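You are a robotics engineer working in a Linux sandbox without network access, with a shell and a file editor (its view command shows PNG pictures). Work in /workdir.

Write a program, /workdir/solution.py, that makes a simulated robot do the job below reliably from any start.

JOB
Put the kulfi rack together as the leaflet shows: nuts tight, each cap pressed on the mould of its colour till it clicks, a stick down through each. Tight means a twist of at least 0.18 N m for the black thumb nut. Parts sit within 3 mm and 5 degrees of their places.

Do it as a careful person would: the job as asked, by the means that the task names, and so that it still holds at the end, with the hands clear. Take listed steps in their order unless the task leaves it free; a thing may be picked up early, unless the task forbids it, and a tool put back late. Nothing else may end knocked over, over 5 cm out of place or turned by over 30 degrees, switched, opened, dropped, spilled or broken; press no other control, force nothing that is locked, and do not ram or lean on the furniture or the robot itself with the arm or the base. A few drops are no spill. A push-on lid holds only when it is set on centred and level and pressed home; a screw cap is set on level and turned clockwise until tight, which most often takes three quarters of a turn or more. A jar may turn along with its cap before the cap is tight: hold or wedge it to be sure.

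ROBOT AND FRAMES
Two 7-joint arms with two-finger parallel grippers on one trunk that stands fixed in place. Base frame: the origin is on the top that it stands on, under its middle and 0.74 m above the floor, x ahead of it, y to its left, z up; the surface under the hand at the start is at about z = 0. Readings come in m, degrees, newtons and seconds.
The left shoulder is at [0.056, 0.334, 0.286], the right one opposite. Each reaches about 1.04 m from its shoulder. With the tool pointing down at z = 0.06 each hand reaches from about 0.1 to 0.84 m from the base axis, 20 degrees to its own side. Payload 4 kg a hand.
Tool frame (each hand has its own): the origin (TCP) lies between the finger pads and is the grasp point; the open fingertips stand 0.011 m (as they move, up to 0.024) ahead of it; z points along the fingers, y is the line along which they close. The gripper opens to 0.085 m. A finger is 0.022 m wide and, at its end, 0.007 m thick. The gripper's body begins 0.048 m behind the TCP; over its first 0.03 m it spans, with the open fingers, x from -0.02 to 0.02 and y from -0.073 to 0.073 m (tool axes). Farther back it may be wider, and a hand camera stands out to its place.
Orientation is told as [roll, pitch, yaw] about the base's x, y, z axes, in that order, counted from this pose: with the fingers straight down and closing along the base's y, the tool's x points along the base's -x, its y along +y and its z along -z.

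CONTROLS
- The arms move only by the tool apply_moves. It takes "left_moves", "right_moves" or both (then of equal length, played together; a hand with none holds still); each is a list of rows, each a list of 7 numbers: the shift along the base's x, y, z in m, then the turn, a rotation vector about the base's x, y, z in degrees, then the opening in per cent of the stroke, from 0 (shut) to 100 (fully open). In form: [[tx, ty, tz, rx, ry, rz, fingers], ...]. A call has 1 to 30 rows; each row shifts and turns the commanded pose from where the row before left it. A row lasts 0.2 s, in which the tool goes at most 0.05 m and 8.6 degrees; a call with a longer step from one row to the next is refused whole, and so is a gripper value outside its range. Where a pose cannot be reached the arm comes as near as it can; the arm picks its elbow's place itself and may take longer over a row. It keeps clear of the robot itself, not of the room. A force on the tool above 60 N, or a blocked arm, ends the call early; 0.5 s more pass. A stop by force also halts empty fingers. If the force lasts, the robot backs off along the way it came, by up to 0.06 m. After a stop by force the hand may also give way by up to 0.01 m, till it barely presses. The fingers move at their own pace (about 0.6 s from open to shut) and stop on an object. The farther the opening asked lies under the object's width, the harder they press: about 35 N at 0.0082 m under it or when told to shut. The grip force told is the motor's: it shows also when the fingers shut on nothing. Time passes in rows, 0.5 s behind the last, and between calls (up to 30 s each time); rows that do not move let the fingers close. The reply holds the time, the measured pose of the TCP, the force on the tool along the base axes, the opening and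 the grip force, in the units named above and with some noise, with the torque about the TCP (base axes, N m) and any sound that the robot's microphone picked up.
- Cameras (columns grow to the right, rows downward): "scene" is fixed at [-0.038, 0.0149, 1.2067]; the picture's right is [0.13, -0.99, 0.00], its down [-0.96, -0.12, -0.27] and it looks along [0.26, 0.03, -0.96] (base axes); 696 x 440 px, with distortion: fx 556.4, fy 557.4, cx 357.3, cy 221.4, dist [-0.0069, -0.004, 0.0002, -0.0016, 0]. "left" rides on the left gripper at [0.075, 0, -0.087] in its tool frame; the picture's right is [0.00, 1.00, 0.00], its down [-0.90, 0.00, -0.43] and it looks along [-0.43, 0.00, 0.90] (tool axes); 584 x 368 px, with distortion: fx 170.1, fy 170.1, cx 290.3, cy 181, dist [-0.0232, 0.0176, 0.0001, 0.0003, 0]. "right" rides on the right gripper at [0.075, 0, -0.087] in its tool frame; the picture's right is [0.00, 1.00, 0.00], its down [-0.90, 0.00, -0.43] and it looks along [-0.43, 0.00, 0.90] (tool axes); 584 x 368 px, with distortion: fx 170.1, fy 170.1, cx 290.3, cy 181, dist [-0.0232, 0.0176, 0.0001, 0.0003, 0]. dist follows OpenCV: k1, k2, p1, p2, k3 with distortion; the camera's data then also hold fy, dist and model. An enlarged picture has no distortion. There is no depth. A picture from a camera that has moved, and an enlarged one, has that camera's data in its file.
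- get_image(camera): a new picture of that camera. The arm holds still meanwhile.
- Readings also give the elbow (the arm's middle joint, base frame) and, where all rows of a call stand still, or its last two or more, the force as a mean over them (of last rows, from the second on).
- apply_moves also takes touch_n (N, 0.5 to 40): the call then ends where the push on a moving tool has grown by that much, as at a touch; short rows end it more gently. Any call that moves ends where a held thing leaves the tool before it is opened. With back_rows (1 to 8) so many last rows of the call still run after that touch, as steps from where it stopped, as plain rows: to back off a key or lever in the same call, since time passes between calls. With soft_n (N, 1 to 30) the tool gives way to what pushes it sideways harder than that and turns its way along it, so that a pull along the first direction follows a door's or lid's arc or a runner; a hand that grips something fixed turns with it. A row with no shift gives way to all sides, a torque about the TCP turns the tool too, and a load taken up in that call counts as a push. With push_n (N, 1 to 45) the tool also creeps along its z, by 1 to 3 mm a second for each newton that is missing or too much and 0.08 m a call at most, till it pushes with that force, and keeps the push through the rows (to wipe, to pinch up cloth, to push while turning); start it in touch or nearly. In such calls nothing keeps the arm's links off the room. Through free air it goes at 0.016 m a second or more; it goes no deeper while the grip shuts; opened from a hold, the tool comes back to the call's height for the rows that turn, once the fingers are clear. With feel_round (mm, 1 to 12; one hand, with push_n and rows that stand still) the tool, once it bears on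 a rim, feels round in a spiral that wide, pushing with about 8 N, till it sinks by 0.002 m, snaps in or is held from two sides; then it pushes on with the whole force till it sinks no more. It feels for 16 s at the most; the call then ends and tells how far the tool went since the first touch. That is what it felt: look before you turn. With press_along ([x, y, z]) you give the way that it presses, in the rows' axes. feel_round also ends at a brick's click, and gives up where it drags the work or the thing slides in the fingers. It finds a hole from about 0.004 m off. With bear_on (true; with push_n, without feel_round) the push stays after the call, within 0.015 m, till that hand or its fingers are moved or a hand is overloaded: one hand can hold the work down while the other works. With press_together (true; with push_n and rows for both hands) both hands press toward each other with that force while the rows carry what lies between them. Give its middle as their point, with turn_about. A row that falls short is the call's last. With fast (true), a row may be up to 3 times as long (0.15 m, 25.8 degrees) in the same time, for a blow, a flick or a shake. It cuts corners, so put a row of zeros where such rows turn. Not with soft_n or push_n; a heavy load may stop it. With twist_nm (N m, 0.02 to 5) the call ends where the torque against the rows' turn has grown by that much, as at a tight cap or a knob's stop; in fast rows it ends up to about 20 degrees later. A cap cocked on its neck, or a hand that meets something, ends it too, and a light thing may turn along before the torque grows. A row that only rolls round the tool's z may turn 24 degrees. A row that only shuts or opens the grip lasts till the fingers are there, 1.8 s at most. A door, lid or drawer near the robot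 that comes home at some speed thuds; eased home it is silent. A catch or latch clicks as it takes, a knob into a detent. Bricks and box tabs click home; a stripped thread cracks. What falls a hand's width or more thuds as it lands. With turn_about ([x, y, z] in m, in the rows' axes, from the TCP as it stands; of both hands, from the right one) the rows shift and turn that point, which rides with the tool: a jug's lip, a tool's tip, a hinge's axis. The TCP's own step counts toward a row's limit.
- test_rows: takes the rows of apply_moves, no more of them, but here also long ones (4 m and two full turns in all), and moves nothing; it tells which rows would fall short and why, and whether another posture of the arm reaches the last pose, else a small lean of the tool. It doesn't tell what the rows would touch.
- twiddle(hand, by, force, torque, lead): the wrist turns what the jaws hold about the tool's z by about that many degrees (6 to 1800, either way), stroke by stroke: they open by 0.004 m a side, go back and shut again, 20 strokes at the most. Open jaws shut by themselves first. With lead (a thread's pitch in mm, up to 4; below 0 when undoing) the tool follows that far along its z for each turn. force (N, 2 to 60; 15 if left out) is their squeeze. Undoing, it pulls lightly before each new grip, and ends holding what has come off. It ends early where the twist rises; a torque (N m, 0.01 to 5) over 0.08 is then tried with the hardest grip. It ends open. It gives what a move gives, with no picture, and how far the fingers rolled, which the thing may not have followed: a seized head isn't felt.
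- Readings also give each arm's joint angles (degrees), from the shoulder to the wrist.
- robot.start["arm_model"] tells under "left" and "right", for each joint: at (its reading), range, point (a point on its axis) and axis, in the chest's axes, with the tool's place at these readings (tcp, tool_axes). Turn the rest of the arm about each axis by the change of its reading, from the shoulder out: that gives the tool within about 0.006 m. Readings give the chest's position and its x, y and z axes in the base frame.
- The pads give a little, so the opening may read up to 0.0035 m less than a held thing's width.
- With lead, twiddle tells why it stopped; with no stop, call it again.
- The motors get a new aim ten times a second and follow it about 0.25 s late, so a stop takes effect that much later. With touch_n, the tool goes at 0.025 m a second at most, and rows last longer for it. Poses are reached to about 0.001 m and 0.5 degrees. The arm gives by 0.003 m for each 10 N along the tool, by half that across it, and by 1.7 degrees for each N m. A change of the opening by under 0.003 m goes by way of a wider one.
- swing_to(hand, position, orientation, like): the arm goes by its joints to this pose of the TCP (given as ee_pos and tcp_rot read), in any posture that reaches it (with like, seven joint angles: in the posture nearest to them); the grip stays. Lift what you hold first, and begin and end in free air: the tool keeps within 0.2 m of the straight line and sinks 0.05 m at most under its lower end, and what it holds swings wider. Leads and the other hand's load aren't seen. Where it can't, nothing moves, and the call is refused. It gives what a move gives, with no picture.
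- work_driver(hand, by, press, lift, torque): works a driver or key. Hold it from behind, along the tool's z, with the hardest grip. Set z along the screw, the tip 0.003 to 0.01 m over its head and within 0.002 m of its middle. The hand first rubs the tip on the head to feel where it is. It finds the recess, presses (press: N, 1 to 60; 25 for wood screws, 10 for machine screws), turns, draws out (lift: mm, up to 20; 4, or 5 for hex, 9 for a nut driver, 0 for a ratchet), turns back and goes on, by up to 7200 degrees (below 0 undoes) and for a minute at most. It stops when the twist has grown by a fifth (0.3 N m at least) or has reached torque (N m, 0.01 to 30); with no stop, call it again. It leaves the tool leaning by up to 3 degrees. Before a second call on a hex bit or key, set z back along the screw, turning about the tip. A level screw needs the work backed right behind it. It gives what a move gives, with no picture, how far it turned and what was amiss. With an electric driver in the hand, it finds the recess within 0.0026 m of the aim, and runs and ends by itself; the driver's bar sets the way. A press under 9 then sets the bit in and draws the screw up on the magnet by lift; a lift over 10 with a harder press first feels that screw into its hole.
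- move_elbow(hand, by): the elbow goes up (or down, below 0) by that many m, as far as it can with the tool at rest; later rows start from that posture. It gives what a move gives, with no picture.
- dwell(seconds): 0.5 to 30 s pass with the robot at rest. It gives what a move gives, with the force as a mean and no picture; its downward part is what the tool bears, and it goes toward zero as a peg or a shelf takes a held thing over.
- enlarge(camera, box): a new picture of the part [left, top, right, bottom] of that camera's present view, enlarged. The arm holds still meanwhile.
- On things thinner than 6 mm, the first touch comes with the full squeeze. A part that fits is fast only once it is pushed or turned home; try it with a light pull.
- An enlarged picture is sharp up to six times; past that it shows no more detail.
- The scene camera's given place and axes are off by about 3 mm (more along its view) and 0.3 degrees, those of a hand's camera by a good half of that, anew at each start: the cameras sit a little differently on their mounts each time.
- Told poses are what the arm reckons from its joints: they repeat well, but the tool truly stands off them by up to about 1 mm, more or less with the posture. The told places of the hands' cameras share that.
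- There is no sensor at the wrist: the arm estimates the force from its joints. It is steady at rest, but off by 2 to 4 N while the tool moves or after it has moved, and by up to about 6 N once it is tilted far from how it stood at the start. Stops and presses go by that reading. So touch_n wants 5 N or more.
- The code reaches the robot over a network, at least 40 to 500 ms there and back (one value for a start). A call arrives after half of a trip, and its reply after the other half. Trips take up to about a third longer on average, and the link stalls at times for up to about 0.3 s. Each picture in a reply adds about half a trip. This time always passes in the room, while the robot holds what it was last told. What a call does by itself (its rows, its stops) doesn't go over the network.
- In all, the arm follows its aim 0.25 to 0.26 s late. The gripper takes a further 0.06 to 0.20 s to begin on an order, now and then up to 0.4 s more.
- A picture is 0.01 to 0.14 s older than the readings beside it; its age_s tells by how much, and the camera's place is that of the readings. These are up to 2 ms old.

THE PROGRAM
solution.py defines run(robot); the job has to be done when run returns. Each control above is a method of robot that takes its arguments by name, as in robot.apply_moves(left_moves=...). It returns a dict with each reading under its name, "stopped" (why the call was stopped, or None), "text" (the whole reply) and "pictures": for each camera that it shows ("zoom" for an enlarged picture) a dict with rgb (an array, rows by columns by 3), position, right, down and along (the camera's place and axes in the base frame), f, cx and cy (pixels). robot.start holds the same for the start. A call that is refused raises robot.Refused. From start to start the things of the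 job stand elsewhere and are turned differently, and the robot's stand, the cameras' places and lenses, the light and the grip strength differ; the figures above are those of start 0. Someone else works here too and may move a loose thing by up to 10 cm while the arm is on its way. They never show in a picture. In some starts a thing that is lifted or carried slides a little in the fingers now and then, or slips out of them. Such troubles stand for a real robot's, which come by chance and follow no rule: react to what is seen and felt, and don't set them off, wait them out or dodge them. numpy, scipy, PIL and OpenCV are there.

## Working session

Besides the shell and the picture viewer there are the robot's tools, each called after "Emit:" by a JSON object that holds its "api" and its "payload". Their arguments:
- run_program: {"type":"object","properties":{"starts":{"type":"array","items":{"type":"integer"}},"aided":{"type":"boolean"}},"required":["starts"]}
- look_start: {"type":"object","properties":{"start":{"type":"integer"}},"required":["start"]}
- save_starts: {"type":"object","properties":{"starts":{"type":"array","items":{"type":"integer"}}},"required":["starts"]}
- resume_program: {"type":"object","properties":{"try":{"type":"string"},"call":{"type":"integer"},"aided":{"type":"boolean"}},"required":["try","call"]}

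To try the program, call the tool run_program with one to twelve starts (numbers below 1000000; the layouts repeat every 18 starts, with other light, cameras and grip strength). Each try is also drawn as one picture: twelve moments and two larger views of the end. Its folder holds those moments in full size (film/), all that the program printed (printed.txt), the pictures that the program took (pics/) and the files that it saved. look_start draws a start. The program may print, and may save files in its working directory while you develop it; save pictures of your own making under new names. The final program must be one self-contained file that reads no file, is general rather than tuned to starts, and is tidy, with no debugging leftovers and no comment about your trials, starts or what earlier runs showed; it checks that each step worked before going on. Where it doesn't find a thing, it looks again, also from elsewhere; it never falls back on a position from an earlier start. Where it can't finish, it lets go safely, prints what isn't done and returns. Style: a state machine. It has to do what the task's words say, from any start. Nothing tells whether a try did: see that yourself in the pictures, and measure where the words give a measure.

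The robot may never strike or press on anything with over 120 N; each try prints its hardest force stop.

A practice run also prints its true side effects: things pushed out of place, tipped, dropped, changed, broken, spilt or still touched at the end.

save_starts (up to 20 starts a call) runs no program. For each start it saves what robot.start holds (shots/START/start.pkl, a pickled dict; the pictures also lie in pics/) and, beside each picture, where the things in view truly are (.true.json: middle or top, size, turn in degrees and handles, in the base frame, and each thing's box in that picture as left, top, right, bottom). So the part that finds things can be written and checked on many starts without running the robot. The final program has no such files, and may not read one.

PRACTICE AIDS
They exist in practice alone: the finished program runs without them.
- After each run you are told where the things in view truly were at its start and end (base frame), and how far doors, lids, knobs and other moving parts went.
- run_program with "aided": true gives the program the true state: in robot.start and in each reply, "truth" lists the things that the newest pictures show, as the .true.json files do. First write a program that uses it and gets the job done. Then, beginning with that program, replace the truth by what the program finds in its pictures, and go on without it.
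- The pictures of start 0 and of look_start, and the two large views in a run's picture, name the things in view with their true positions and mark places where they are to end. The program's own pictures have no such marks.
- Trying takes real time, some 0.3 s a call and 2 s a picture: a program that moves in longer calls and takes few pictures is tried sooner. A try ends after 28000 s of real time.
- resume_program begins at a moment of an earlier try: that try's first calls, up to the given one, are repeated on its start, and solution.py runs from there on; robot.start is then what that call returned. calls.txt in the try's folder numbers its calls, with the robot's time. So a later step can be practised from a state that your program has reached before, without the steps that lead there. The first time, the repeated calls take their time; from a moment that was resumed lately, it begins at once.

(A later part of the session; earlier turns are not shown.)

```bash
cd /workdir; cat src/30_vision.py
```

```text
# ---------------------------------------------------------------------------------------------- vision

# Each look's hue in degrees, its tolerance, and the range of saturation over which it sets in.
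HUES = {"pink": (-5, 32, 0.08, 0.36), "orange": (62, 26, 0.12, 0.6), "green": (162, 42, 0.1, 0.38),
        "blue": (232, 30, 0.25, 0.58), "bamboo": (78, 22, 0.1, 0.3)}
AREA = np.array([[-0.08, -0.88], [0.76, 0.88]])
MOUNT_ERROR, POSTURE_ERROR = 0.65, 0.45
PAD_DEPTH = 0.115  # how far the finger pads, on which a hand's camera is trued, are ahead of it


def level(value, knee):
    """Rises from 0 toward 1 and is half way at the knee."""
    value = np.maximum(value, 0)
    return value / (value + knee)


class View:
    """An undistorted picture with its camera's pose."""

    def __init__(self, picture, side, correction):
        # By how much the camera may be turned from its told axes: on its mount, and by the arm's posture at this place.
        self.errors = {side: MOUNT_ERROR, tuple(np.round(picture["position"], 2)): POSTURE_ERROR}
        self.rgb = np.float32(picture["rgb"]) / 255
        self.logs = np.log(cv2.GaussianBlur(self.rgb, (0, 0), 0.7) + 0.04)
        axes = Rotation.from_matrix(np.transpose([picture[k] for k in ("right", "down", "along")])).as_matrix()
        self.camera = correction @ Pose(picture["position"], axes)
        self.f, self.centre = picture["f"], np.array([picture["cx"], picture["cy"]])
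        self.clear = np.pad(np.ones_like(self.rgb[3:-3, 3:-3, 0]), 3)
        self.cache = {}  # for one look at a time, to spare memory

    def without(self, solids):
        """The same view, less what these clouds of points cover."""
        view = copy(self)
        view.clear = self.clear.copy()
        for points in solids:
            points = points[self.depth(points) > 0.02]
            if len(points):
                cv2.fillConvexPoly(view.clear, cv2.convexHull(np.int32(self.project(points).round())), 0)
        return view

    def depth(self, points):
        return (points - self.camera.p) @ self.camera.axis

    def project(self, points):
        local = self.camera.local(points)
        return local[..., :2] / np.maximum(local[..., 2:], MM) * self.f + self.centre

    @staticmethod
    def read(image, pixels):
        return cv2.remap(image, np.float32(pixels).clip(-9, 9999), None, cv2.INTER_LINEAR)

    def shows(self, points):
        return (self.read(self.clear, self.project(points)[None])[0] > 0.9) & (self.depth(points) > 0.02)

    def likeness(self, look):
        """A picture that is high where a thing of that look shows, by about 1 over its surroundings."""
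        if look not in self.cache:
            self.cache.clear()
            r, g, b = cv2.split(self.logs)
            if look in HUES:
                hue, tolerance, dull, strong = HUES[look]
                saturation, angle = cv2.cartToPolar((r - g) * 0.707, (r + g - 2 * b) * 0.408, angleInDegrees=True)
                self.cache[look] = (np.clip((saturation - dull) / (strong - dull), 0, 1)
                                    * np.clip(2 - 2 * np.abs(wrap(angle - hue)) / tolerance, 0, 1)
                                    * (0.4 + np.exp(cv2.max(cv2.max(r, g), b))))
            else:
                self.cache[look] = {"bright": g, "dark": -g, "black": 2 * np.clip(b - r, -0.3, 0.15) - g}[look]
        return self.cache[look]

    def slopes(self, look, blur):
        """The gradients, across and down, of the three colours and the likeness."""
        key = look, max(0, round(np.log2(blur / 0.8)))
        if key not in self.cache:
            sigma = 0.8 * 2 ** key[1]
            smooth = cv2.GaussianBlur(np.dstack([self.rgb, self.likeness(look)]), (0, 0), sigma)
            self.cache[key] = [cv2.Sobel(smooth, -1, *order, ksize=1, scale=1.5 * sigma) for order in ((1, 0), (0, 1))]
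        return self.cache[key]

    def edge_at(self, look, blur, pixels, outward):
        """Across each row's outward direction: the contrast, how clean an edge it is, and how the likeness drops."""
        across, down = (self.read(image, pixels) for image in self.slopes(look, blur))
        nx, ny = np.float32(outward.T)[:, :, None, None]
        normal, along = across * nx + down * ny, across * ny - down * nx
        contrast = norm(normal[..., :3])
        return contrast, level(contrast - 1.5 * norm(along[..., :3]), 0.02), level(-normal[..., 3], 0.05)


def ray_hits(faces, eye, points, beyond):
    """Which of the rays from the eye to the points, drawn out to `beyond` times their length, pass through a solid."""
    slope = (points - eye) @ faces[:, :3].T + 1e-12
    crossing = -(faces[:, :3] @ eye + faces[:, 3] + 0.2 * MM) / slope
    return np.where(slope < 0, crossing, 0).max(axis=1) < np.where(slope > 0, crossing, beyond).min(axis=1)


def marks_from(eye, shape):
    """The dashes of a shape's lines that show from a point of its frame; the look lies to the left of each."""
    hidden = [ray_hits(faces, eye, shape.marks.mean(axis=1), 1) for faces in shape.faces]
    return shape.marks[~np.any(hidden, axis=0)]


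def silhouette_from(eye, shape):
    """The dashes along a round shape's silhouette; flat shapes go by their lines alone."""
    found = [np.zeros((0, 2, 3))]
    sight = Pose(eye, turn_onto(Z, shape.middle - eye))
    for k, solid in enumerate([] if shape.period else map(np.vstack, shape.solids)):
        local = sight.local(solid)
        rim = cv2.convexHull(np.float32(local[:, :2] / local[:, 2:]), clockwise=True, returnPoints=False)
        pieces = dashes(solid[rim.ravel()], shape.grain / 2)
        for faces in shape.faces[:k] + shape.faces[k + 1:]:
            pieces = pieces[~ray_hits(faces, eye, pieces.mean(axis=1), 2)]
        found.append(pieces)
    return np.vstack(found)


def visible_edges(thing, pose, views, others):
    """For each view that shows some: the points on the thing's edges, and their outward directions in the picture."""
    for view in views:
        eye = pose.local(view.camera.p)
        pieces = pose(np.vstack([marks_from(eye, thing.shape), silhouette_from(eye, thing.shape)]))
        pieces = pieces[view.shows(pieces.mean(axis=1))] if len(pieces) else pieces
        sight = unit(pose(thing.shape.middle) - view.camera.p)
        for other in others:
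            if norm(np.cross(other.middle - view.camera.p, sight)) < other.shape.radius + thing.shape.radius:
                for faces in other.shape.faces:
                    local = other.pose.local(pieces.mean(axis=1))
                    pieces = pieces[~ray_hits(faces, other.pose.local(view.camera.p), local, 1)]
        if len(pieces) >= 10:
            along = unit(np.diff(view.project(pieces), axis=1)[:, 0])
            yield view, pieces.mean(axis=1), along[:, ::-1] * (-1, 1)


def pixel_rates(view, points, frame):
    """How the points' pixels move with a shift (per metre) or a turn (per degree) on the frame's axes."""
    motions = list(frame.R.T) + [np.radians(np.cross(axis, points - frame.p)) for axis in frame.R.T]
    return np.stack([view.project(points + 1e-5 * m) - view.project(points) for m in motions], axis=-1) * 1e5


@dataclass
class Match:
    pose: Pose
    support: float = 0.0  # from 0 to 1: how well the pictures bear out the edges that should show
    shown: int = 0        # how many points on its edges should show

    @property
    def evidence(self):
        return (self.support - 0.2) * self.shown


def fit(thing, start, views, shift, swing, others=(), frame=None):
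    """Lays a thing's edges on those in the pictures; it may shift (mm) and swing (degrees) so far on the frame's axes."""
    frame = frame or Pose(start(thing.shape.middle))
    slack = np.r_[np.multiply(shift, MM), swing] + 1e-6

    def moved(by):
        return frame @ Pose(by[:3], turn(by[3:6])) @ frame.inverse @ start

    sweep = slack * np.repeat([1, np.radians(thing.shape.radius) / 2], 3)
    step = 0.7 * MM
    while np.prod(2 * np.round(sweep / step) + 1) > 1500:
        step *= 1.15
    counts = np.round(sweep / step).astype(int)
    trials = np.array(list(product(*(range(-n, n + 1) for n in counts)))) / np.maximum(counts, 1)
    scores = np.zeros(len(trials))
    for view, points, outward in visible_edges(thing, start, views, others):
        points, outward = (values[::1 + len(values) // 80] for values in (points, outward))
        pixels = view.project(points)[:, None] + (pixel_rates(view, points, frame) @ (trials * slack).T).swapaxes(1, 2)
        scale = view.f / view.depth(points).mean()
        _, clean, drop = view.edge_at(thing.look, 0.4 * step * scale, pixels, outward)
        scores += (clean * (0.3 + 0.7 * drop)).sum(axis=0)

    # Each of the cameras' errors adds two more unknowns.
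    errors = {source: size for view in views for source, size in view.errors.items()}
    change = np.r_[slack * trials[np.argmax(scores * (1 - 0.03 * norm(trials) ** 2))], np.zeros(2 * len(errors))]
    firmness = np.diag(9 / np.r_[slack, np.repeat(list(errors.values()), 2)] ** 2)
    for tolerance in np.geomspace(max(step, 1.5 * MM), 0.3 * MM, 4):
        peaks = [edge_peaks(thing.look, tolerance, frame, errors, change, *seen)
                 for seen in visible_edges(thing, moved(change), views, others)]
        if not peaks:
            return Match(start)
        rates, offsets, strengths = map(np.concatenate, zip(*peaks))
        rows = np.arange(len(rates))
        for _ in range(8):
            pull = strengths * np.exp(-0.5 * (offsets - (rates @ change)[:, None]) ** 2)
            best = pull.argmax(axis=1)
            weighted = rates.T * pull[rows, best] * 40 / len(rows)
            change = np.linalg.solve(weighted @ rates + firmness, weighted @ offsets[rows, best])
    return Match(moved(change), pull[rows, best].sum() / (len(rows) + 10), len(rows))


def edge_peaks(look, tolerance, frame, errors, change, view, points, outward):
    """The edges beside each point: how the point moves across them, their offsets (in tolerances) and strengths."""
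    depth = view.depth(points)
    width = max(1.0, tolerance * view.f / depth.mean())
    swivel = outward * (np.radians(view.f) * (1 - PAD_DEPTH / depth))[:, None]
    rates = np.hstack([np.einsum("ni,nik->nk", outward, pixel_rates(view, points, frame))]
                      + [swivel * (source in view.errors) for source in errors]) / width
    offsets = np.linspace(-3, 3, 19) + (rates[:, 6:] @ change[6:])[:, None]
    pixels = view.project(points)[:, None] + outward[:, None] * offsets[..., None] * width
    contrast, clean, drop = view.edge_at(look, width / 3, pixels, outward)
    drop = cv2.dilate(drop, np.ones((1, 1 + 2 * int(1 + 5 / width)), np.uint8))  # colour is less sharp than brightness
    before, here, after = contrast[:, :-2], contrast[:, 1:-1], contrast[:, 2:]
    crest = (here > before) & (here >= after)
    between = crest * (after - before) / np.maximum(4 * here - 2 * before - 2 * after, 1e-9) / 3
    return (rates, offsets[:, 1:-1] + between + (rates[:, :6] @ change[:6])[:, None],
            (clean * (0.3 + 0.7 * drop))[:, 1:-1] * crest)


def swung_stick(view, pose, pivot, slide):
    """A held stick's pose, swung about the pivot's y until its tip is where its two edges end in the picture.

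    To one camera, sliding looks like swinging: a stick that seems too long by no more than `slide` is left as it is.
    """
    angles = np.arange(-16, 16.1, 0.25)
    poses = [pivot @ Pose(R=turn(Y * angle)) @ pivot.inverse @ pose for angle in angles]
    tips, flanks = np.array([pose.p for pose in poses]), []
    for side in (pivot.R @ Y, pivot.R @ -Y):
        pixels = view.project(tips[:, None] + np.linspace(1.9 * MM, 3.3 * MM, 6)[:, None] * side)
        _, clean, drop = view.edge_at("bamboo", 1, pixels, unit(pixels[:, -1] - pixels[:, 0]))
        flanks.append((clean * (0.3 + 0.7 * drop)).max(axis=1))
    band = (np.minimum(np.sqrt(flanks[0] * flanks[1]), 0.3) - 0.13) * view.shows(tips)
    *lengths, shortest, longest = norm(view.project(np.vstack([tips, pose.p, pose(-Z * slide)])) - view.project(pivot.p))
    outward = np.argsort(lengths)
    end = outward[np.cumsum(band[outward]).argmax()]
    swung = 2.5 < abs(angles[end]) < 16 and not shortest < lengths[end] < longest
    return poses[end] if swung and view.shows(tips)[end - 1:end + 2].all() else pose


def plan_view(views, look, z, cell):
    """The views' likeness, laid together on a level plane; its rows run along x and its columns along y."""
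    xs, ys = (np.arange(low, high, cell, dtype=np.float32) for low, high in AREA.T)
    total = np.zeros((len(xs), len(ys), 2), np.float32)
    for view in views:
        lens = np.array([[view.f, 0, view.centre[0]], [0, view.f, view.centre[1]], [0, 0, 1]])
        plane = np.c_[Y * cell, X * cell, np.r_[AREA[0], z] - view.camera.p]
        layers = cv2.GaussianBlur(np.dstack([view.likeness(look) * view.clear, view.clear]), (0, 0),
                                  0.4 * cell * view.f / view.camera.p[2])
        laid = cv2.warpPerspective(layers, lens @ view.camera.R.T @ plane, (len(ys), len(xs)),
                                   flags=cv2.INTER_LINEAR | cv2.WARP_INVERSE_MAP)
        dx, dy, dz = (np.float32(a - b) for a, b in zip((xs[:, None], ys, z), view.camera.p))
        ahead = dx * view.camera.axis[0] + dy * view.camera.axis[1] + dz * view.camera.axis[2] > 0
        total += laid * (ahead / (dx ** 2 + dy ** 2 + dz ** 2))[..., None]
    return np.where(total[..., 1] > 0.1, total[..., 0] / np.maximum(total[..., 1], 0.1), np.nan)


def search(thing, tilt, floor, views, others, count):
    """The likeliest poses, at most `count`, of a thing that rests at this tilt anywhere on the table."""
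    shape, cell = thing.shape, thing.shape.grain
    rest = shape.resting(0, 0, floor, 0, tilt)
    pieces = rest((marks_from if shape.period else silhouette_from)(rest.local(Z * 5), shape))
    pieces = pieces[np.linspace(0, len(pieces) - 1, 48 if shape.period else 24).astype(int)]
    points, outward = pieces.mean(axis=1), unit(np.cross(pieces[:, 1] - pieces[:, 0], Z))
    heights = np.round(points[:, 2] / (2 * cell)) * 2 * cell
    margin = int(shape.radius / cell) + 3
    covers = [other.pose(np.vstack([dashes(loop, 4 * MM)[:, 0] for loop in solid]))
              for other in others for solid in other.shape.solids if other.pose(solid[-1])[:, 2].max() > floor + 0.01]
    views = [view.without(covers) for view in views]
    maps = {z: np.pad(plan_view(views, thing.look, z, cell), margin, constant_values=np.nan) for z in set(heights)}

    def shifted(z, offset):
        i, j = np.round(offset[:2] / cell).astype(int)
        return maps[z][margin + i:i - margin, margin + j:j - margin]

    span = 360 if 0 < tilt < 180 else shape.period
    best = best_yaw = np.zeros_like(shifted(heights[0], np.zeros(2)))
    for yaw in np.linspace(0, span, 1 + int(np.radians(span) * shape.radius / (2 * cell)), endpoint=False):
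        R, score = turn(Z * yaw), np.zeros_like(best)
        for z, point, out in zip(heights, points @ R.T, outward @ R.T * 1.3 * cell):
            drop = np.clip(shifted(z, point - out) - shifted(z, point + out), -0.4, 0.4)
            score += cv2.patchNaNs(drop, 0)
        best_yaw, best = np.where(score > best, yaw, best_yaw), np.maximum(score, best)
    poses = []
    while len(poses) < count and best.max() > 0.05 * len(points):
        i, j = np.unravel_index(best.argmax(), best.shape)
        poses.append(shape.resting(*(AREA[0] + (i * cell, j * cell)), floor, best_yaw[i, j], tilt))
        cv2.circle(best, (int(j), int(i)), 9, 0, -1)
    return poses


def spread(*ranges):
    return np.stack(np.meshgrid(*ranges), axis=-1).reshape(-1, 3) * MM


def round_trials(thing, near, views):
    """Places near a point where something of a round part's look stands out, and all ways in which it may be turned."""
    shape, across, salience = thing.shape, np.arange(-70, 70, 2.5), 0
    places = spread(across, across, range(3, 150, 6)) + near * (1, 1, 0)
    for view in views:
        size = 0.3 * np.ptp(shape.corners[:, 1]) * view.f / view.depth(near)
        fine, coarse = (cv2.GaussianBlur(view.likeness(thing.look), (0, 0), sigma) for sigma in (size, 3 * size))
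        salience += view.read((fine - coarse).clip(0, 0.3) * view.clear, view.project(places.reshape(len(across), -1, 3)))
    step = min(25, np.degrees(6 * MM / shape.radius))
    return (places[np.argsort(-salience.ravel())[:1200]],
            [turn(Z * yaw) @ turn(Y * tilt) for tilt in np.arange(0, 91 if shape is STICK else 181, 15)
             for yaw in np.linspace(0, 360, 1 + int(360 * np.sin(np.radians(tilt)) / step), endpoint=False)])


def guide_trials(guess):
    """Places and turns round a guess that has the guide lying level, and that may be off by a whole hole."""
    across = np.arange(-9, 10, 3)
    places = guess.at_height(0)(spread(np.r_[across - 58, across, across + 58], across, range(2, 70, 5)))
    return places, [guess.R @ turn(Z * yaw) @ turn(Y * pitch) @ turn(X * roll)
                    for yaw, pitch, roll in product((-3, 0, 3), range(-25, 26, 5), range(-45, 46, 15))]


def hunt(thing, places, turns, views, others):
    """The best match of a part that has its middle near one of the places and is turned nearly by one of the turns."""
    shape, centre, trials = thing.shape, places.mean(axis=0), []
    for R in turns:
        pose, scores = Pose(centre - R @ shape.middle, R), np.zeros(len(places))
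        for view, points, outward in visible_edges(thing, pose, views, ()):
            points, outward = (values[::1 + len(values) // 30] for values in (points, outward))
            pixels = view.project(points[:, None] + (places - centre))
            _, clean, drop = view.edge_at(thing.look, MM * view.f / view.depth(centre), pixels, outward)
            scores += (clean * (0.3 + 0.7 * drop)).mean(axis=0)
        trials.append(Match(pose.shifted(places[scores.argmax()] - centre), scores.max()))
    # The second round lets a long part slide along its length.
    lengthwise, coarse = 0.3 * np.ptp(shape.corners, axis=0) / MM, min(10, np.degrees(12 * MM / shape.radius))
    for count, shift, swing in ((10, (5, 5, 6), coarse), (3, lengthwise, 1), (3, (2, 2, 3), coarse / 2)):
        starts = [trial.pose for trial in sorted(trials, key=lambda trial: -trial.support)[:count]]
        trials = [fit(thing, start, views, shift, (swing,) * 3, others, start @ Pose(shape.middle)) for start in starts]
    return max(trials, key=lambda trial: trial.support)
```

```bash
cd /workdir; cat src/40_table.py src/50_space.py
```

```text
# ------------------------------------------------------------------------------------ what stands where

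# The support that a thing needs to be believed, to be measured, to be found, and to be told from a like thing next to it.
FAINT, SEEN, FOUND, SURE = 0.21, 0.3, 0.38, 0.58
BOTH_SIDES = 0.48  # what a fallen stick needs, since any straight edge bears out one of its sides
CAMERA_ERROR = 1 * MM
NEAREST_WALL = 0.65


def follow_up(thing, start, views, others=(), reach=8):
    """Fits a resting thing near a pose, keeping its height and tilt nearly as they are."""
    if thing.shape is STICK:
        swing = (5, 5, 5)
    elif thing.shape.period and not thing.shape.holds:
        swing = (0.2, 0.2, 3)
    else:
        upright = abs(wrap(start.tilt, 180)) < 1
        swing = (0.3, 0.3, 3 * bool(thing.shape.period)) if upright else (6, 6, 10)
    return fit(thing, start, views, (reach, reach, 3 if thing.shape.period else 1), swing, others)


def likelier(expected, free, margin=0.1):
    """The match that keeps to what was expected, unless the freer one is clearly better."""
    return free if free.support > expected.support + margin else expected


def apart(points, taken):
    """The points that are near neither an earlier one nor one that is taken."""
    kept = []
    for point in points:
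        if all(norm((point - other)[:2]) > 0.04 for other in kept + taken):
            kept.append(point)
    return kept


def sits(part, goal):
    """Whether a part is in its place, all along its length; a stick has play in its cap."""
    ends = np.array([X * x * MM for x in POSTS]) if part.shape is GUIDE else part.shape.middle[None]
    misses = norm(part.pose(ends)[:, None] - goal(ends)).min(axis=1)
    play = 2 if part.shape is STICK else 1
    return misses.max() < 3 * MM * play + CAMERA_ERROR and angle_between(part.pose.axis, goal.axis) < 5 * play


class Table:
    """The things on the table, as far as the cameras have shown them."""

    def __init__(self):
        self.rack = Thing(BASE, "bright")
        self.trays = [Thing(BLACK_TRAY, "dark"), Thing(BROWN_TRAY, "dark")]
        # The things of one group can be taken for each other, so they are searched for together.
        self.groups = [[Thing(LEAFLET, "bright")], [self.rack, Thing(GUIDE, "bright")], self.trays]
        self.groups += [[Thing(CAP, colour), Thing(MOULD, colour)] for colour in COLOURS]
        self.groups += [[Thing(STICK, "bamboo") for _ in SOCKETS], [Thing(NUT, "black") for _ in POSTS]]
        self.seats = leaflet_seats()

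    @property
    def things(self):
        return [thing for group in self.groups for thing in group]

    def others(self, *left_out):
        return [thing for thing in self.things if thing.found and thing not in left_out]

    def fitted(self):
        return [seat.part for seat in self.seats if seat.part]

    def alike(self, kind):
        return [thing for thing in self.things if (thing.shape, thing.look) == (kind.shape, kind.look)]

    def loose_for(self, seat):
        return [part for part in self.alike(seat) if part not in self.fitted()]

    def doubtful(self):
        return [thing for thing in self.things if thing.leads and thing not in self.fitted()]

    def floor(self, point):
        """The height of the table, tray or base plate under a point."""
        for thing, height in [(tray, TRAY_FLOOR) for tray in self.trays] + [(self.rack, 8 * MM)]:
            if thing.spans(point):
                return height
        return 0.0

    def wall(self):
        """How far ahead the wall is at least: it stands behind the leaflet."""
        leaflet = self.groups[0][0]
        return max(NEAREST_WALL, leaflet.pose(LEAFLET.corners)[:, 0].max() + 0.02 if leaflet.pose else 0)

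    def breadth(self):
        """The least and the greatest y that the table is known to reach, from the trays and columns that stand on it."""
        y = np.vstack([MOUNTS.corners] + [tray.pose(tray.shape.corners) for tray in self.trays if tray.found])[:, 1]
        return y.min(), y.max()

    def covered(self, point):
        return any(thing.spans(point) for thing in self.things)

    def way_out(self, part):
        """The level shift that brings a fallen part out from under the guide's edge."""
        x, y, z = self.rack.pose.local(part.pose(part.shape.corners)).T / MM
        side = np.sign(y.mean()) * (abs(y.mean()) > 25 and self.rack.shape is RACK)
        return self.rack.pose.R @ Y * side * MM * (31 - side * y[(np.abs(x) < 140) & (z < 49)]).max(initial=0)

    def goal(self, seat):
        """Where the seat's part belongs now."""
        return (seat.on.part if seat.on else self.rack).pose @ seat.place

    def wants_fastening(self, seat, part):
        """Whether a nut or a cap is on its seat already, from where it must not be lifted."""
        off = part.pose.p - self.goal(seat).p
        return norm(off[:2]) < {NUT: 8 * MM, CAP: 4 * MM}.get(seat.shape, 0) and abs(off[2]) < seat.entry - 2 * MM

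    def holes(self):
        """The holes in which the sticks stand ready."""
        return [self.trays[1].pose @ hole for hole in STICK_HOLES if self.trays[1].found]

    def open_seats(self, part):
        """The seats that a part may have fallen into."""
        return [seat for seat in self.seats
                if not seat.part and part in self.loose_for(seat) and (seat.on.part if seat.on else self.rack.found)]

    def hole_at(self, pose):
        return next((hole for hole in self.holes() if norm(hole.p - pose.p) < 12 * MM and pose.tilt < 10), None)

    def note(self, thing, pose):
        if thing is self.rack:
            # The base looks the same from both ends: its first socket is taken to be the one on the robot's left.
            if abs(wrap(pose.yaw - (thing.pose.yaw if thing.pose else -100))) > 90:
                pose = pose @ flat(0, 0, yaw=180)
            for part in self.fitted():
                part.pose = pose @ thing.pose.inverse @ part.pose
        thing.pose, thing.found = pose, True

    def fill(self, seat, part):
        seat.part, part.pose, part.found = part, self.goal(seat), True
        if seat.shape is GUIDE:
            # From here on, base and guide are one thing to the cameras.
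            self.rack.shape = RACK
            self.groups = [[thing for thing in group if thing is not part] for group in self.groups]

    def track(self, thing, views, start):
        """Measures a thing that should be near a pose, and tells whether it is."""
        others = self.others(thing)
        match = follow_up(thing, start, views, others)
        if thing.shape.holds and (thing.shape is not STICK or match.support <= SEEN):
            swing = (1, 4, 4) if thing.shape.period else (12, 12, 12)
            match = likelier(match, fit(thing, start, views, (10, 10, 10), swing, others))
        seen = match.support > (FAINT if thing.shape is BASE else SEEN)  # the bare base is dim under the held guide
        if seen:
            self.note(thing, match.pose)
        elif match.shown and thing not in self.fitted():
            thing.found = False
        return seen

    def review(self, views, near=None, held=None):
        """Checks that the loose things are where they were, searches for the missing, and tells if any had gone."""
        gone = False
        for thing in self.others(held, *self.fitted()):
            if near is None or norm((thing.middle - near)[:2]) < 0.15 + thing.shape.radius:
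                match = follow_up(thing, thing.pose, views, self.others(thing), reach=6)
                if match.shown * thing.shape.grain > 5 * thing.shape.radius and match.support < FAINT:
                    thing.found, gone = False, True
        for group in self.groups:
            missing = [thing for thing in group if not thing.found and (thing.pose or near is None)]
            if missing:
                self.locate(missing, views)
        return gone

    def guesses(self, thing, views):
        """Rough poses at which a thing may be; one that was seen before and is lost may also have fallen over."""
        shape = thing.shape
        if shape is STICK:
            yield from self.holes()
        if thing.pose and not shape.holds:
            yield thing.pose
        floors = [0.02 if shape is GUIDE else 0.0]
        if thing.pose and shape.holds:
            floors.append(0.053)
        for tilt, floor in product(shape.tilts if thing.pose else (0,), floors):
            for pose in search(thing, tilt, floor, views, self.others(), 8 if shape is NUT else 3):
                if shape.holds and not floor:
                    pose = pose.shifted(Z * self.floor(pose(shape.middle)))
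                yield pose
                if shape.period == 360:
                    yield pose @ flat(0, 0, yaw=180)

    def without_twins(self, thing, views):
        """The views, less the known things of the same kind, which could be taken for this one."""
        outline = thing.shape.corners + 5 * MM * unit(thing.shape.corners * (1, 1, 0))
        twins = [twin.pose(outline) for twin in self.alike(thing) if twin.found and twin is not thing]
        return [view.without(twins) for view in views]

    def merit(self, shape, match):
        """A match's support: less where it has the thing fallen over, and more where it has a stick in its hole."""
        expected = shape is STICK and self.hole_at(match.pose) is not None
        return match.support - 0.08 * (match.pose.tilt > 20) + (FOUND - FAINT) * expected

    def locate(self, missing, views):
        """Searches the views for these things; the best match is taken first."""
        views = self.without_twins(missing[0], views)
        # A nut's shadow is as dark as the nut, and can draw a guess well aside.
        offers = [(thing.shape, follow_up(thing, pose, views, self.others(), 18 if thing.shape is NUT else 8))
                  for thing in {thing.shape: thing for thing in missing}.values()
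                  for pose in self.guesses(thing, views)]
        offers.sort(key=lambda offer: -self.merit(*offer))
        last_seen = {thing: [thing.middle] if thing.pose else [] for thing in missing}
        for shape, match in offers:
            takers = [thing for thing in missing if thing.shape is shape and not thing.found]
            if takers and self.merit(shape, match) > FOUND and self.vacant(takers[0], match.pose):
                self.note(takers[0], match.pose)
        for thing in missing:
            if thing.shape.holds and (last_seen[thing] or not thing.found):
                twins = [twin.middle for twin in missing if twin.found and twin.shape is thing.shape and twin is not thing]
                places = apart([match.pose(shape.middle) for shape, match in offers if shape is thing.shape], twins)
                fresh = apart(apart(places, thing.looked_at)[:2] + last_seen[thing], thing.looked_at)
                thing.leads = apart([thing.middle] + fresh, []) if thing.found else fresh

    def examine(self, part, lead, views):
        """Makes out, from close views, whether a part is at a place and how it lies there."""
        shape, others, views = part.shape, self.others(part), self.without_twins(part, views)
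        if shape is GUIDE:
            guesses = (follow_up(part, pose, views, others) for pose in self.guesses(part, views))
            trials = guide_trials(max(guesses, key=lambda match: match.evidence, default=Match(Pose(lead))).pose)
        else:
            trials = round_trials(part, lead, views)
        free = hunt(part, *trials, views, others)
        x, y, height = middle = free.pose(shape.middle)
        starts = self.holes() * (shape is STICK) + [self.goal(seat) for seat in self.open_seats(part)]
        if part.pose:
            starts.append(part.pose)
        for tilt in shape.tilts:
            yaws = heading(free.pose.axis) + np.arange(0, 360, 20) if 0 < tilt < 180 else [free.pose.yaw]
            for pose in (shape.resting(x, y, self.floor(middle), yaw, tilt) for yaw in yaws):
                perch = height - pose(shape.middle)[2]
                starts.append(pose.shifted(Z * perch * (perch > 15 * MM)))
        resting = max((follow_up(part, start, views, others) for start in starts), key=lambda match: match.evidence)
        match = likelier(resting, free, 0 if shape is STICK else 0.1)
        needed = SURE if not self.vacant(part, match.pose) else BOTH_SIDES if shape is STICK else FOUND
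        part.found = bool(match.support > needed)
        if part.found:
            part.pose, part.leads, part.looked_at = match.pose, [], []
        return part.found

    def vacant(self, thing, pose):
        """Whether no other thing of that look is known to be at this place."""
        room = 0.012 if thing.shape is STICK else thing.shape.radius * (0.5 if thing.shape.period else 1.2)
        return all(norm(other.middle - pose(thing.shape.middle)) > room
                   for other in self.others(thing) if other.look == thing.look)


# ------------------------------------------------------------------------------------ ways for the arms

WIDEST_ROLL = 146    # either way from 180, at which the camera faces away from the shoulder
SHORTEST_ARC, LONGEST_ARC = 60, 210  # of one stroke on a nut
TRAVEL_HEIGHT = 0.1  # over every loose part but the sticks
CLEAR_HEIGHT = 0.18  # over the sticks too
LIFT = 0.06
SHELF_DEPTH, SHELF_HEIGHT, SHELF_END_HEIGHT = 0.32, 0.672, 0.64  # its end panel, on the left, hangs lower
OPEN_BY = 16 * MM    # how much wider than a part the fingers are as they come and go


def box_corners(low, high):
    return np.where(np.array(list(product((0, 1), repeat=3)))[:, None], high, low)


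def sweep(side, start, end):
    """Tool poses, half a row apart, from one stance to another."""
    rough = [pose_of(side, stance) for stance in np.linspace(start, end, 5)]
    count = int(4 * max(rows_needed(a, b) for a, b in zip(rough, rough[1:])) + 0.99)
    return [pose_of(side, stance) for stance in np.linspace(start, end, 2 * count + 1)[1:]]


def screwed(tool, angle):
    """The tool pose after it has turned a nut clockwise by an angle."""
    hold = NUT.holds[0]
    pivot = tool(Z * (fingertip(hold.width) - hold.depth))
    return Pose(pivot, turn(-Z * angle)) @ tool.shifted(-pivot)


def offset(a, b):
    """The shift and the turn from one pose to another."""
    return np.r_[b.p - a.p, turn_vector(b.R @ a.R.T)]


def rows_needed(a, b, step=0.045):
    return max(norm(offset(a, b).reshape(2, 3)) / (step, 8.2))


class Space:
    """The room that an arm has, with its fingers at an opening and maybe a part in them.

    Plans keep a little spare from the arm's limits, so that they still hold once things are measured closely.
    """

    def __init__(self, table, side, opening, left_out=(), load=None, spare=0.0):
        things = table.others(*left_out)
        self.side, self.spare = side, spare
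        self.points = np.vstack([MOUNTS.skin] + [thing.pose(thing.shape.skin) for thing in things])
        self.tall = self.points[(self.points[:, 2] > 0.1) & (norm((self.points - shoulder(side))[:, :2]) > 0.07)][::4]
        self.wall = table.wall() - spare
        self.bodies = [(Pose(), *hand_boxes(opening))]
        if load:
            shape, grip = load
            self.bodies.append((grip, shape.corners.min(axis=0)[None], shape.corners.max(axis=0)[None], np.zeros(1)))

    def extent(self, tool, direction):
        """How far the hand and its load reach in a direction."""
        return max(((tool @ frame)(box_corners(low, high)) @ direction + padding).max()
                   for frame, low, high, padding in self.bodies)

    def above(self, tool, entry=0.0):
        """The pose over this one at which ways begin and end."""
        lowest = -self.extent(tool, -Z)
        height = np.clip(lowest + max(LIFT, entry + 0.025), TRAVEL_HEIGHT, CLEAR_HEIGHT)
        return tool.shifted(Z * max(0, height - lowest))

    def gap(self, tool):
        """How near the hand and its load come to anything but the table; gaps over 0.03 m count as that."""
        near = self.points[self.points[:, 2] > -self.extent(tool, -Z) - 0.03]
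        gap = min(0.03, self.wall - 0.01 - self.extent(tool, X))
        for frame, lows, highs, paddings in self.bodies:
            local = (tool @ frame).local(near)
            local = local[np.all((local > lows.min(axis=0) - 0.075) & (local < highs.max(axis=0) + 0.03), axis=1)]
            outside = np.maximum(lows[:, None] - local, local - highs[:, None]).clip(0)
            gap = (norm(outside) - paddings[:, None]).min(initial=gap)
        return gap

    def reaches(self, tool):
        """Whether the arm can hold this pose with its links clear of the shelf, the wall and all else."""
        joints = arm_links(self.side, tool)
        span, bend = joints[2] - joints[0], angle_between(joints[2] - joints[1], tool.axis)
        if not (0.258 + self.spare < norm(span) < 0.72 - self.spare and norm(span[:2]) > 0.15 and bend < 112):
            return False
        links = np.linspace(joints[:-1], joints[1:], 10).reshape(-1, 3)
        x, y, z = links.T
        ceiling = np.where(y > 0.33, SHELF_END_HEIGHT, SHELF_HEIGHT)
        to_shelf = norm(np.c_[self.wall - SHELF_DEPTH - x, ceiling - z].clip(0)).min()
        return to_shelf > 0.06 and min(self.wall - x.max(), norm(self.tall[:, None] - links).min()) > 0.056

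    def admits(self, tool, gap):
        """Whether the arm can work at this pose, with such a gap round the hand."""
        rolls = stance_of(self.side, tool)[ROLL] - 180, joint_angles(self.side, tool)[6]
        return np.abs(rolls).max() < WIDEST_ROLL - self.spare / MM and self.reaches(tool) and self.gap(tool) > gap

    def cost(self, tool, screwing=False):
        """How awkward it is to come straight down to this pose, and maybe turn there; infinite where it can't be done."""
        if not (self.extent(tool, -Z) < 0 and self.admits(tool, self.spare / 8) and self.reaches(tool.shifted(Z * LIFT))):
            return np.inf
        room = min(self.gap(tool.shifted(Z * rise)) for rise in np.linspace(10 * MM, LIFT, 3))
        arc = self.free_arc(tool) if screwing else LONGEST_ARC
        if room <= self.spare / 2 or arc < SHORTEST_ARC + self.spare / MM:
            return np.inf
        roll, lean = stance_of(self.side, tool)[ROLL], 180 - tool.tilt
        strain = np.interp(norm(tool(-Z * HAND_LENGTH) - shoulder(self.side)), (0.26, 0.29, 0.5, 0.72), (1.5, 0, 0, 2))
        turning = (LONGEST_ARC - arc) / 30 + 3 * (screwing and lean > 2)
        return lean / 10 + (lean / 50) ** 2 + abs(roll - 180) / 150 + max(0, 5 - room / (2 * MM)) + strain + turning

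    def viewpoints(self, point):
        """Tool poses from which the camera sees a point from up to four sides."""
        bearing, found = heading(point - shoulder(self.side)), []
        rolls = [hand_axes(bearing + 180 + roll) for roll in (0, 45, -45, 90, -90, 130, -130)]
        for quarter in bearing + np.arange(45, 360, 90):
            tools = (Pose(point + turn(Z * (quarter + aside)) @ X * 0.1 - R @ EYE.p, R).at_height(height)
                     for height, R, aside in product((0.24, 0.2), rolls, (0, 25, -25)))
            found += islice((tool for tool in tools if self.admits(tool, 0.021)), 1)
        return found

    def free_arc(self, tool):
        """How far the hand can turn a nut clockwise from this pose."""
        arc = 0
        while arc < LONGEST_ARC and self.admits(screwed(tool, arc + 15), 6 * MM):
            arc += 15
        return arc

    def route(self, start, goal):
        """A clear way that goes up, across and down, as legs of tool poses; None if there is none."""
        ends = np.array([stance_of(self.side, tool) for tool in (start, goal)])
        lowest = TRAVEL_HEIGHT + max(tool.p[2] + self.extent(tool, -Z) for tool in (start, goal))

        def passable(tool):
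            gone, left = (norm((tool.p - end.p)[:2]) + MM * norm(offset(tool, end)[3:]) for end in (start, goal))
            rising = gone < MM and tool.p[2] > start.p[2]
            return self.reaches(tool) and (rising or self.gap(tool) > min(0.02, gone / 4, left / 4))

        @cache
        def leg(a, b):
            tools = sweep(self.side, a, b)
            return tools[1::2] if all(map(passable, tools[2::5] + tools)) else None

        lanes, rises = (None, 0.3, 0.25, 0.36, 0.44), (0, 0.025, 0.055, 0.09, 0.13, 0.19)
        for lane, rise, level_way in product(lanes, rises, (False, True)):
            tops = ends.copy()
            tops[:, HEIGHT] = lowest + rise if level_way else np.maximum(ends[:, HEIGHT], lowest + rise)
            in_lane = tops.copy()
            if lane:
                # A wrist that is behind the shoulder gives it a wide berth.
                x, y = (tops[:, :2] - shoulder(self.side)[:2]).T
                in_lane[:, WRIST_X] = lane
                in_lane[:, WRIST_Y] += np.sign(y) * (0.04 - x).clip(0)
            stances = [tuple(stance) for stance in (ends[0], tops[0], *in_lane, tops[1], ends[1])]
            if all(leg(*stances[k:k + 2]) is not None for k in (0, 4, 1, 3, 2)):
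                return [leg(a, b) for a, b in zip(stances, stances[1:]) if leg(a, b)]
        return None
```

```bash
cd /workdir; cat src/55_plan.py src/60_arm.py
```

```text
# ---------------------------------------------------------------------------------------- grasp planning

LEANS = sorted(range(-175, 181, 5), key=abs)
WIDEST_LEAN = 67  # of the hand from upright
SPARE = 4 * MM


def grip_on(hold, lean):
    """A part's pose in the tool frame, for a hand that leans so far from the part's axis."""
    R = hand_axes(0, lean)
    pad_corner = 5 * MM + 6 * MM * abs(R[0, 2]) + (hold.depth - 5 * MM) * abs(R[2, 2])
    height = hold.high - hold.bite + pad_corner if abs(lean) <= 60 else (hold.low + hold.high) / 2
    return Pose(X * hold.aside + Z * height - R[:, 2] * (fingertip(hold.width) - hold.depth), R).inverse


def hand_poses(shape, pose, grip):
    """The tool poses that hold a part at a pose with the fingers closing level."""
    if not shape.period:
        pose = Pose(pose.p, turn(Z * heading(pose.axis)) @ turn(Y * pose.tilt))
    spins = (0, 180) if shape.period or abs(wrap(pose.tilt, 180)) > 15 else range(0, 360, 15)
    tools = [pose @ flat(0, 0, yaw=spin) @ grip.inverse for spin in spins]
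    return [tool for tool in tools if 180 - tool.tilt < WIDEST_LEAN]


def hand_pose(shape, pose, grip, like):
    """The tool pose that holds a part at a pose and is turned least from another."""
    if shape.period:
        return min(hand_poses(shape, pose, grip), key=lambda tool: norm(offset(like, tool)[3:]), default=like)
    R = turn_onto(like.R @ grip.axis, pose.axis) @ like.R
    return Pose(pose.p - R @ grip.p, R)


def off_the_floor(tool, width, floor):
    """The tool pose, raised where the fingertips would touch the floor."""
    return tool.shifted(Z * max(0, floor + MM - tool(pads(width).corners)[:, 2].min()))


def turning_cost(a, b):
    return norm(offset(a, b)[3:]) / 200


@dataclass
class Move:
    """A part's way to its seat or, where it has to be taken anew first, to a free spot on the table."""
    cost: float
    side: str
    part: Thing
    hold: Hold
    lean: float
    grip: Pose
    source: Pose
    pick: Pose
    place: Pose
    spot: Pose = None


class Planner:
    """Chooses the arm and the grasp for one part."""

    def __init__(self, table, part, shunned):
        self.table, self.part, self.shape, self.shunned = table, part, part.shape, shunned
        self.spaces = {(side, hold): Space(table, side, hold.width + OPEN_BY, [part], spare=SPARE)
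                       for side in SIDES for hold in part.shape.holds}
        self.grasps, self.can_reach = cache(self.grasps), cache(self.can_reach)

    def move_to(self, goal):
        """The move to the goal, else to a spot from where there is one; else a fallen part is taken into the open."""
        now = self.part.pose
        best = self.best_move(now, goal, seating=True)
        # A nut is worth taking anew where that makes it much easier to turn.
        limit = np.inf if not best else best.cost - 2 if self.shape is NUT else 0
        for spot in self.free_spots if limit > 2 else ():
            if best and spot.tilt > (best.spot or goal).tilt + 10:
                break
            move = self.best_move(now, spot, seating=False)
            onward = move and self.best_move(spot, goal, seating=True)
            if onward and onward.cost < limit:
                return move
            if move and not best and (spot.tilt < now.tilt - 30 or now.tilt > 20 and self.can_right(spot)):
                best = move
        return best

    def redirect(self, move, goal):
        """The move of a part that is held already: to the goal if there is one and it can be, else to a free spot."""
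        space = self.spaces[move.side, move.hold]
        for end in [goal] * bool(goal and not move.spot) + self.free_spots:
            places = self.ranked(space, hand_poses(self.shape, end, move.grip), end is goal and self.shape is NUT)
            for _, place in sorted(places, key=lambda place: place[0] + turning_cost(move.place, place[1]))[:3]:
                option = replace(move, place=place, spot=None if end is goal else end)
                if self.can_carry(option, self.part.pose @ move.grip.inverse):
                    return option
        return None

    @cached_property
    def free_spots(self):
        """Poses in which the part can stand, or else lie, between the arms and far from everything."""
        shape = self.shape
        right, left = self.table.breadth() + np.array([1, -1]) * (shape.radius + 0.03)
        grid = np.array(list(product(np.arange(0.14, 0.5, 0.02), np.arange(right, left, 0.02))))
        spans = np.array([norm(grid - shoulder(side)[:2]) for side in SIDES])
        things = KDTree(next(iter(self.spaces.values())).points[:, :2])
        room = things.query(grid)[0]
        free = (room > 0.04) & (spans.min(axis=0) > 0.28) & [not self.table.covered(np.r_[spot, 0]) for spot in grid]
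        merits = free * (1 + room.clip(0, 0.06 + shape.radius) - 0.2 * spans.max(axis=0).clip(0.5))
        spots = []
        while len(spots) < 8 and merits.max() > 0:
            spots.append(grid[merits.argmax()])
            merits[norm(grid - spots[-1]) < 0.1] = 0
        poses = [shape.resting(x, y, 0, yaw, tilt) for tilt, (x, y) in product(shape.set_downs, spots)
                 for yaw in range(0, 360 if tilt % 180 else shape.period or 1, 45)]
        return [pose for pose in poses if things.query(pose(shape.skin)[:, :2])[0].min() > 0.015]

    def can_right(self, pose):
        """Whether a part that lies so can be put down more upright."""
        return any(self.best_move(pose, spot, seating=False) for spot in self.free_spots if spot.tilt < pose.tilt - 30)

    def best_move(self, source, goal, seating):
        screwing = seating and self.shape is NUT
        sources = [source]
        if self.shape is STICK and source.tilt > 30:
            sources.append(source @ Pose(2 * STICK.middle, turn(Y * 180)))  # its ends are alike
        best = None
        for lean, (side, hold), source in product(LEANS, self.spaces, sources):
            # A hand that leans with its camera on top sees little of a large part.
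            extra = 1.5 * self.shape.holds.index(hold) + max(0, lean) * self.shape.radius
            least = extra + (abs(abs(lean) - source.tilt) + abs(abs(lean) - goal.tilt)) / 10
            if seating and not self.seats_well(hold, lean) or best and least > best.cost:
                continue
            space, picks = self.spaces[side, hold], self.grasps(side, hold, lean, source, False)
            moves = [Move(extra + a + b + turning_cost(pick, place), side, self.part, hold, lean, grip_on(hold, lean),
                          source, pick, place, None if seating else goal)
                     for a, pick in picks for b, place in self.grasps(side, hold, lean, goal, screwing)]
            for move in sorted(moves, key=lambda move: move.cost)[:2 if best else 4]:
                better = not best or move.cost < best.cost
                if better and self.can_reach(space, move.pick) and self.can_carry(move, move.pick):
                    best = move
        return best

    def seats_well(self, hold, lean):
        """Whether a hand that holds the part so has the seat in view, and can turn a nut on it."""
        if self.shape is NUT:
            return hold is NUT.holds[0] and -25 <= lean <= 20
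        return (-55 if self.shape is STICK else -WIDEST_LEAN) <= lean <= 20

    def grasps(self, side, hold, lean, pose, screwing):
        tools = hand_poses(self.shape, pose, grip_on(hold, lean)) if hold.leans[0] <= abs(lean) <= hold.leans[1] else []
        return self.ranked(self.spaces[side, hold],
                           [off_the_floor(tool, hold.width, self.table.floor(tool.p)) for tool in tools], screwing)

    def ranked(self, space, tools, screwing):
        """The tool poses that the arm can take, each with its cost."""
        costs = []
        for tool in tools:
            cost = space.cost(tool, screwing)
            if cost < np.inf:
                cost += sum(0.4 + 2 * (rows_needed(tool, bad) < 3) for side, bad in self.shunned if side == space.side)
                costs.append((cost, tool))
        return costs

    def can_reach(self, space, pick):
        return space.route(rest_pose(space.side), space.above(pick)) is not None

    def can_carry(self, move, start):
        laden = Space(self.table, move.side, move.hold.width, [self.part], (self.shape, move.grip), SPARE)
        return laden.route(laden.above(start), laden.above(move.place)) is not None


# ---------------------------------------------------------------------------------------------- the arms

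class Setback(Exception):
    """A step has not worked out; the job goes on from a safe state."""


TROUBLES = (Setback, ValueError, LookupError, cv2.error)  # a picture that shows too little can make a calculation fail


class Link:
    """Calls the robot, and keeps its newest readings and what it has heard."""

    def __init__(self, robot):
        self.robot = robot
        self.readings = dict(robot.start)
        self.heard = ""

    def call(self, name, **arguments):
        try:
            reply = getattr(self.robot, name)(**arguments)
        except self.robot.Refused as refusal:
            raise Setback(f"{name} was refused: {refusal}") from refusal
        self.readings.update(reply)
        self.heard += str(reply.get("heard") or "")
        return reply


class Arm:
    def __init__(self, link, side):
        self.link, self.side = link, side
        self.lens = link.robot.start["pictures"][side]
        self.eye_offset = np.zeros(3)  # where the camera truly is, from its told place, on the tool's axes
        self.eye_support = 0
        self.opening = STROKE

    def reading(self, name):
        return np.array(self.link.readings[f"{self.side}_{name}"])

    @property
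    def pose(self):
        return tool_pose(self.link.readings, self.side)

    @property
    def elbow_offset(self):
        """How far the elbow is from its highest place, which the ways are planned for."""
        return norm(self.reading("elbow") - arm_links(self.side, self.pose)[1])

    @property
    def tangled(self):
        return self.elbow_offset > 0.2 or abs(self.reading("joint angles")[2]) > 100

    @property
    def holding(self):
        return self.reading("gripper_force") > 4 and self.reading("width") > self.opening + 1.5 * MM

    # Rows go from the measured pose, so what the arm falls short of its aim is made up for in the next move.

    def row(self, step=(0,) * 6):
        return [*map(float, step), float(100 * self.opening / STROKE)]

    def rows_along(self, legs, step=0.046):
        """Rows through each leg's poses, with a rest between legs so that no corner is cut."""
        rows, at = [], self.pose
        for leg in legs:
            for pose in leg:
                count = int(0.97 * rows_needed(at, pose, step)) + 1
                rows += [self.row(offset(at, pose) / count)] * count
                at = pose
            rows.append(self.row())
        return rows[:-1]

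    def rows_screwing(self, angle, step=23.5):
        """Rows that turn the hand clockwise round a nut: an upright hand only rolls, a leaning one swings."""
        tool = self.pose
        if tool.tilt < 177.5:
            angles = np.linspace(0, angle, int(abs(angle) / min(step, 8)) + 2)
            return self.rows_along([[screwed(tool, part) for part in angles[1:]]])
        count = int(abs(angle) / step) + 1
        return [self.row(np.r_[0, 0, 0, tool.axis * angle / count])] * count

    def rows_opening(self, opening):
        self.opening = np.clip(opening, 0, STROKE)
        return [self.row()]

    def play(self, rows, **guards):
        """Plays the rows and tells whether one of the guards ended them."""
        for first in range(0, len(rows), 30):
            stopped = self.link.call("apply_moves", **{f"{self.side}_moves": rows[first:first + 30]}, **guards)["stopped"]
            if stopped and not (guards and "asked" in stopped or "feel_round" in guards):
                raise Setback(f"the {self.side} arm was stopped: {stopped}")
            if stopped:
                return True
        return False

    def set_fingers(self, opening):
        self.play(self.rows_opening(opening))

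    def follow(self, legs):
        """Goes along a way, raising the elbow whenever the turns have swung it aside, and checks that it arrives."""
        rows = self.rows_along(legs)
        for first in range(0, len(rows), 16):
            self.play(rows[first:first + 16])
            if self.elbow_offset > 0.14 and self.pose.p[2] > TRAVEL_HEIGHT:
                self.link.call("move_elbow", hand=self.side, by=0.3)
        if legs and rows_needed(self.pose, legs[-1][-1]) > 0.4:
            raise Setback(f"the {self.side} arm fell short")

    def go(self, pose):
        self.follow([[pose]])

    def approach(self, pose):
        """Goes to a pose among the things, slowly enough to stop at a touch."""
        if all(self.play(self.rows_along([[pose]], 10 * MM), touch_n=12) for _ in range(2)):
            raise Setback(f"the {self.side} hand has met something")

    def settle(self, pose, tolerance):
        """Goes to a pose and corrects until it is there, sideways, within the tolerance."""
        self.go(pose)
        for _ in range(6):
            error = offset(self.pose, pose)
            if norm(error[:2]) < tolerance and abs(error[2]) < 2 * tolerance and norm(error[3:]) < 0.7 * tolerance / MM:
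                return
            self.play([self.row(0.6 * error)])
        if norm(self.pose.p - pose.p) > 2.5 * MM:
            raise Setback(f"the {self.side} arm did not settle")

    def lower(self, height, step):
        """Goes straight down to a height or until it touches; tells how far above that height it ends."""
        self.play(self.rows_along([[self.pose.at_height(height)]], step), touch_n=7)
        return self.pose.p[2] - height

    def sink(self, height, allowed):
        """Tells whether it gets down to within so much of a height; a touch is believed only where it gets no farther."""
        before, left = np.inf, self.lower(height, 4 * MM)
        while allowed < left < before - MM:
            before, left = left, self.lower(height, 1.5 * MM)
        return left < allowed

    def withdraw(self):
        """Draws back from under the shelf, then goes to its resting place by the joints, ending with the elbow up."""
        start, rest = self.pose, rest_pose(self.side)
        self.play(self.rows_along([[start.at_height(max(start.p[2], 0.2))], [tucked_pose(self.side, start)]]))
        angles = Rotation.from_matrix(rest.R @ hand_axes(0).T).as_euler("xyz", degrees=True)
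        self.link.call("swing_to", hand=self.side, position=rest.p.tolist(), orientation=angles.tolist(),
                       like=joint_angles(self.side, rest).tolist())

    def picture_of(self, points):
        """An enlarged picture that takes in these points, given in the tool frame, as far as the camera can."""
        local = EYE.local(points)
        pixels = local[:, :2] / np.maximum(local[:, 2:], 0.02) * self.lens["f"] + (self.lens["cx"], self.lens["cy"])
        pixels = pixels.clip((70, 0), np.subtract(self.lens["rgb"].shape[1::-1], (70, 30)))
        middle, half = (pixels.max(axis=0) + pixels.min(axis=0)) / 2, np.maximum(np.ptp(pixels, axis=0) / 2, 31)
        box = np.r_[middle - half, middle + half].clip(0, self.lens["rgb"].shape[1::-1] * 2)
        return self.link.call("enlarge", camera=self.side, box=box.tolist())["pictures"]["zoom"]

    def view(self, points=None):
        """A view of these points and a little round them, or of all that lies under the hand."""
        tool = self.pose
        if points is None:
            points = tool([(0.22, -0.29, 0.27), (-0.24, 0.29, 0.27), (0.22, 0.29, 0.27)])
        points = tool.local(points)
        picture = self.picture_of(np.vstack([points + (8 * MM, 8 * MM, 0), points - (8 * MM, 8 * MM, 0)]))
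        view = View(picture, self.side, Pose(tool.R @ self.eye_offset))
        return view.without(robot_solids(self.link.readings, self.side))

    def true_camera(self):
        """Finds where the camera sits from the look of the open finger pads, unless they have shown well before."""
        if self.eye_support < FOUND:
            shape = pads(float(self.reading("width")))
            views = [View(self.picture_of(np.vstack(pad)), self.side, self.pose.inverse) for pad in shape.solids]
            match = fit(Thing(shape, "dark"), Pose(), views, (6, 6, 6), (0, 0, 0))
            if match.support > max(self.eye_support, FAINT):
                self.eye_offset, self.eye_support = -match.pose.p, match.support
```

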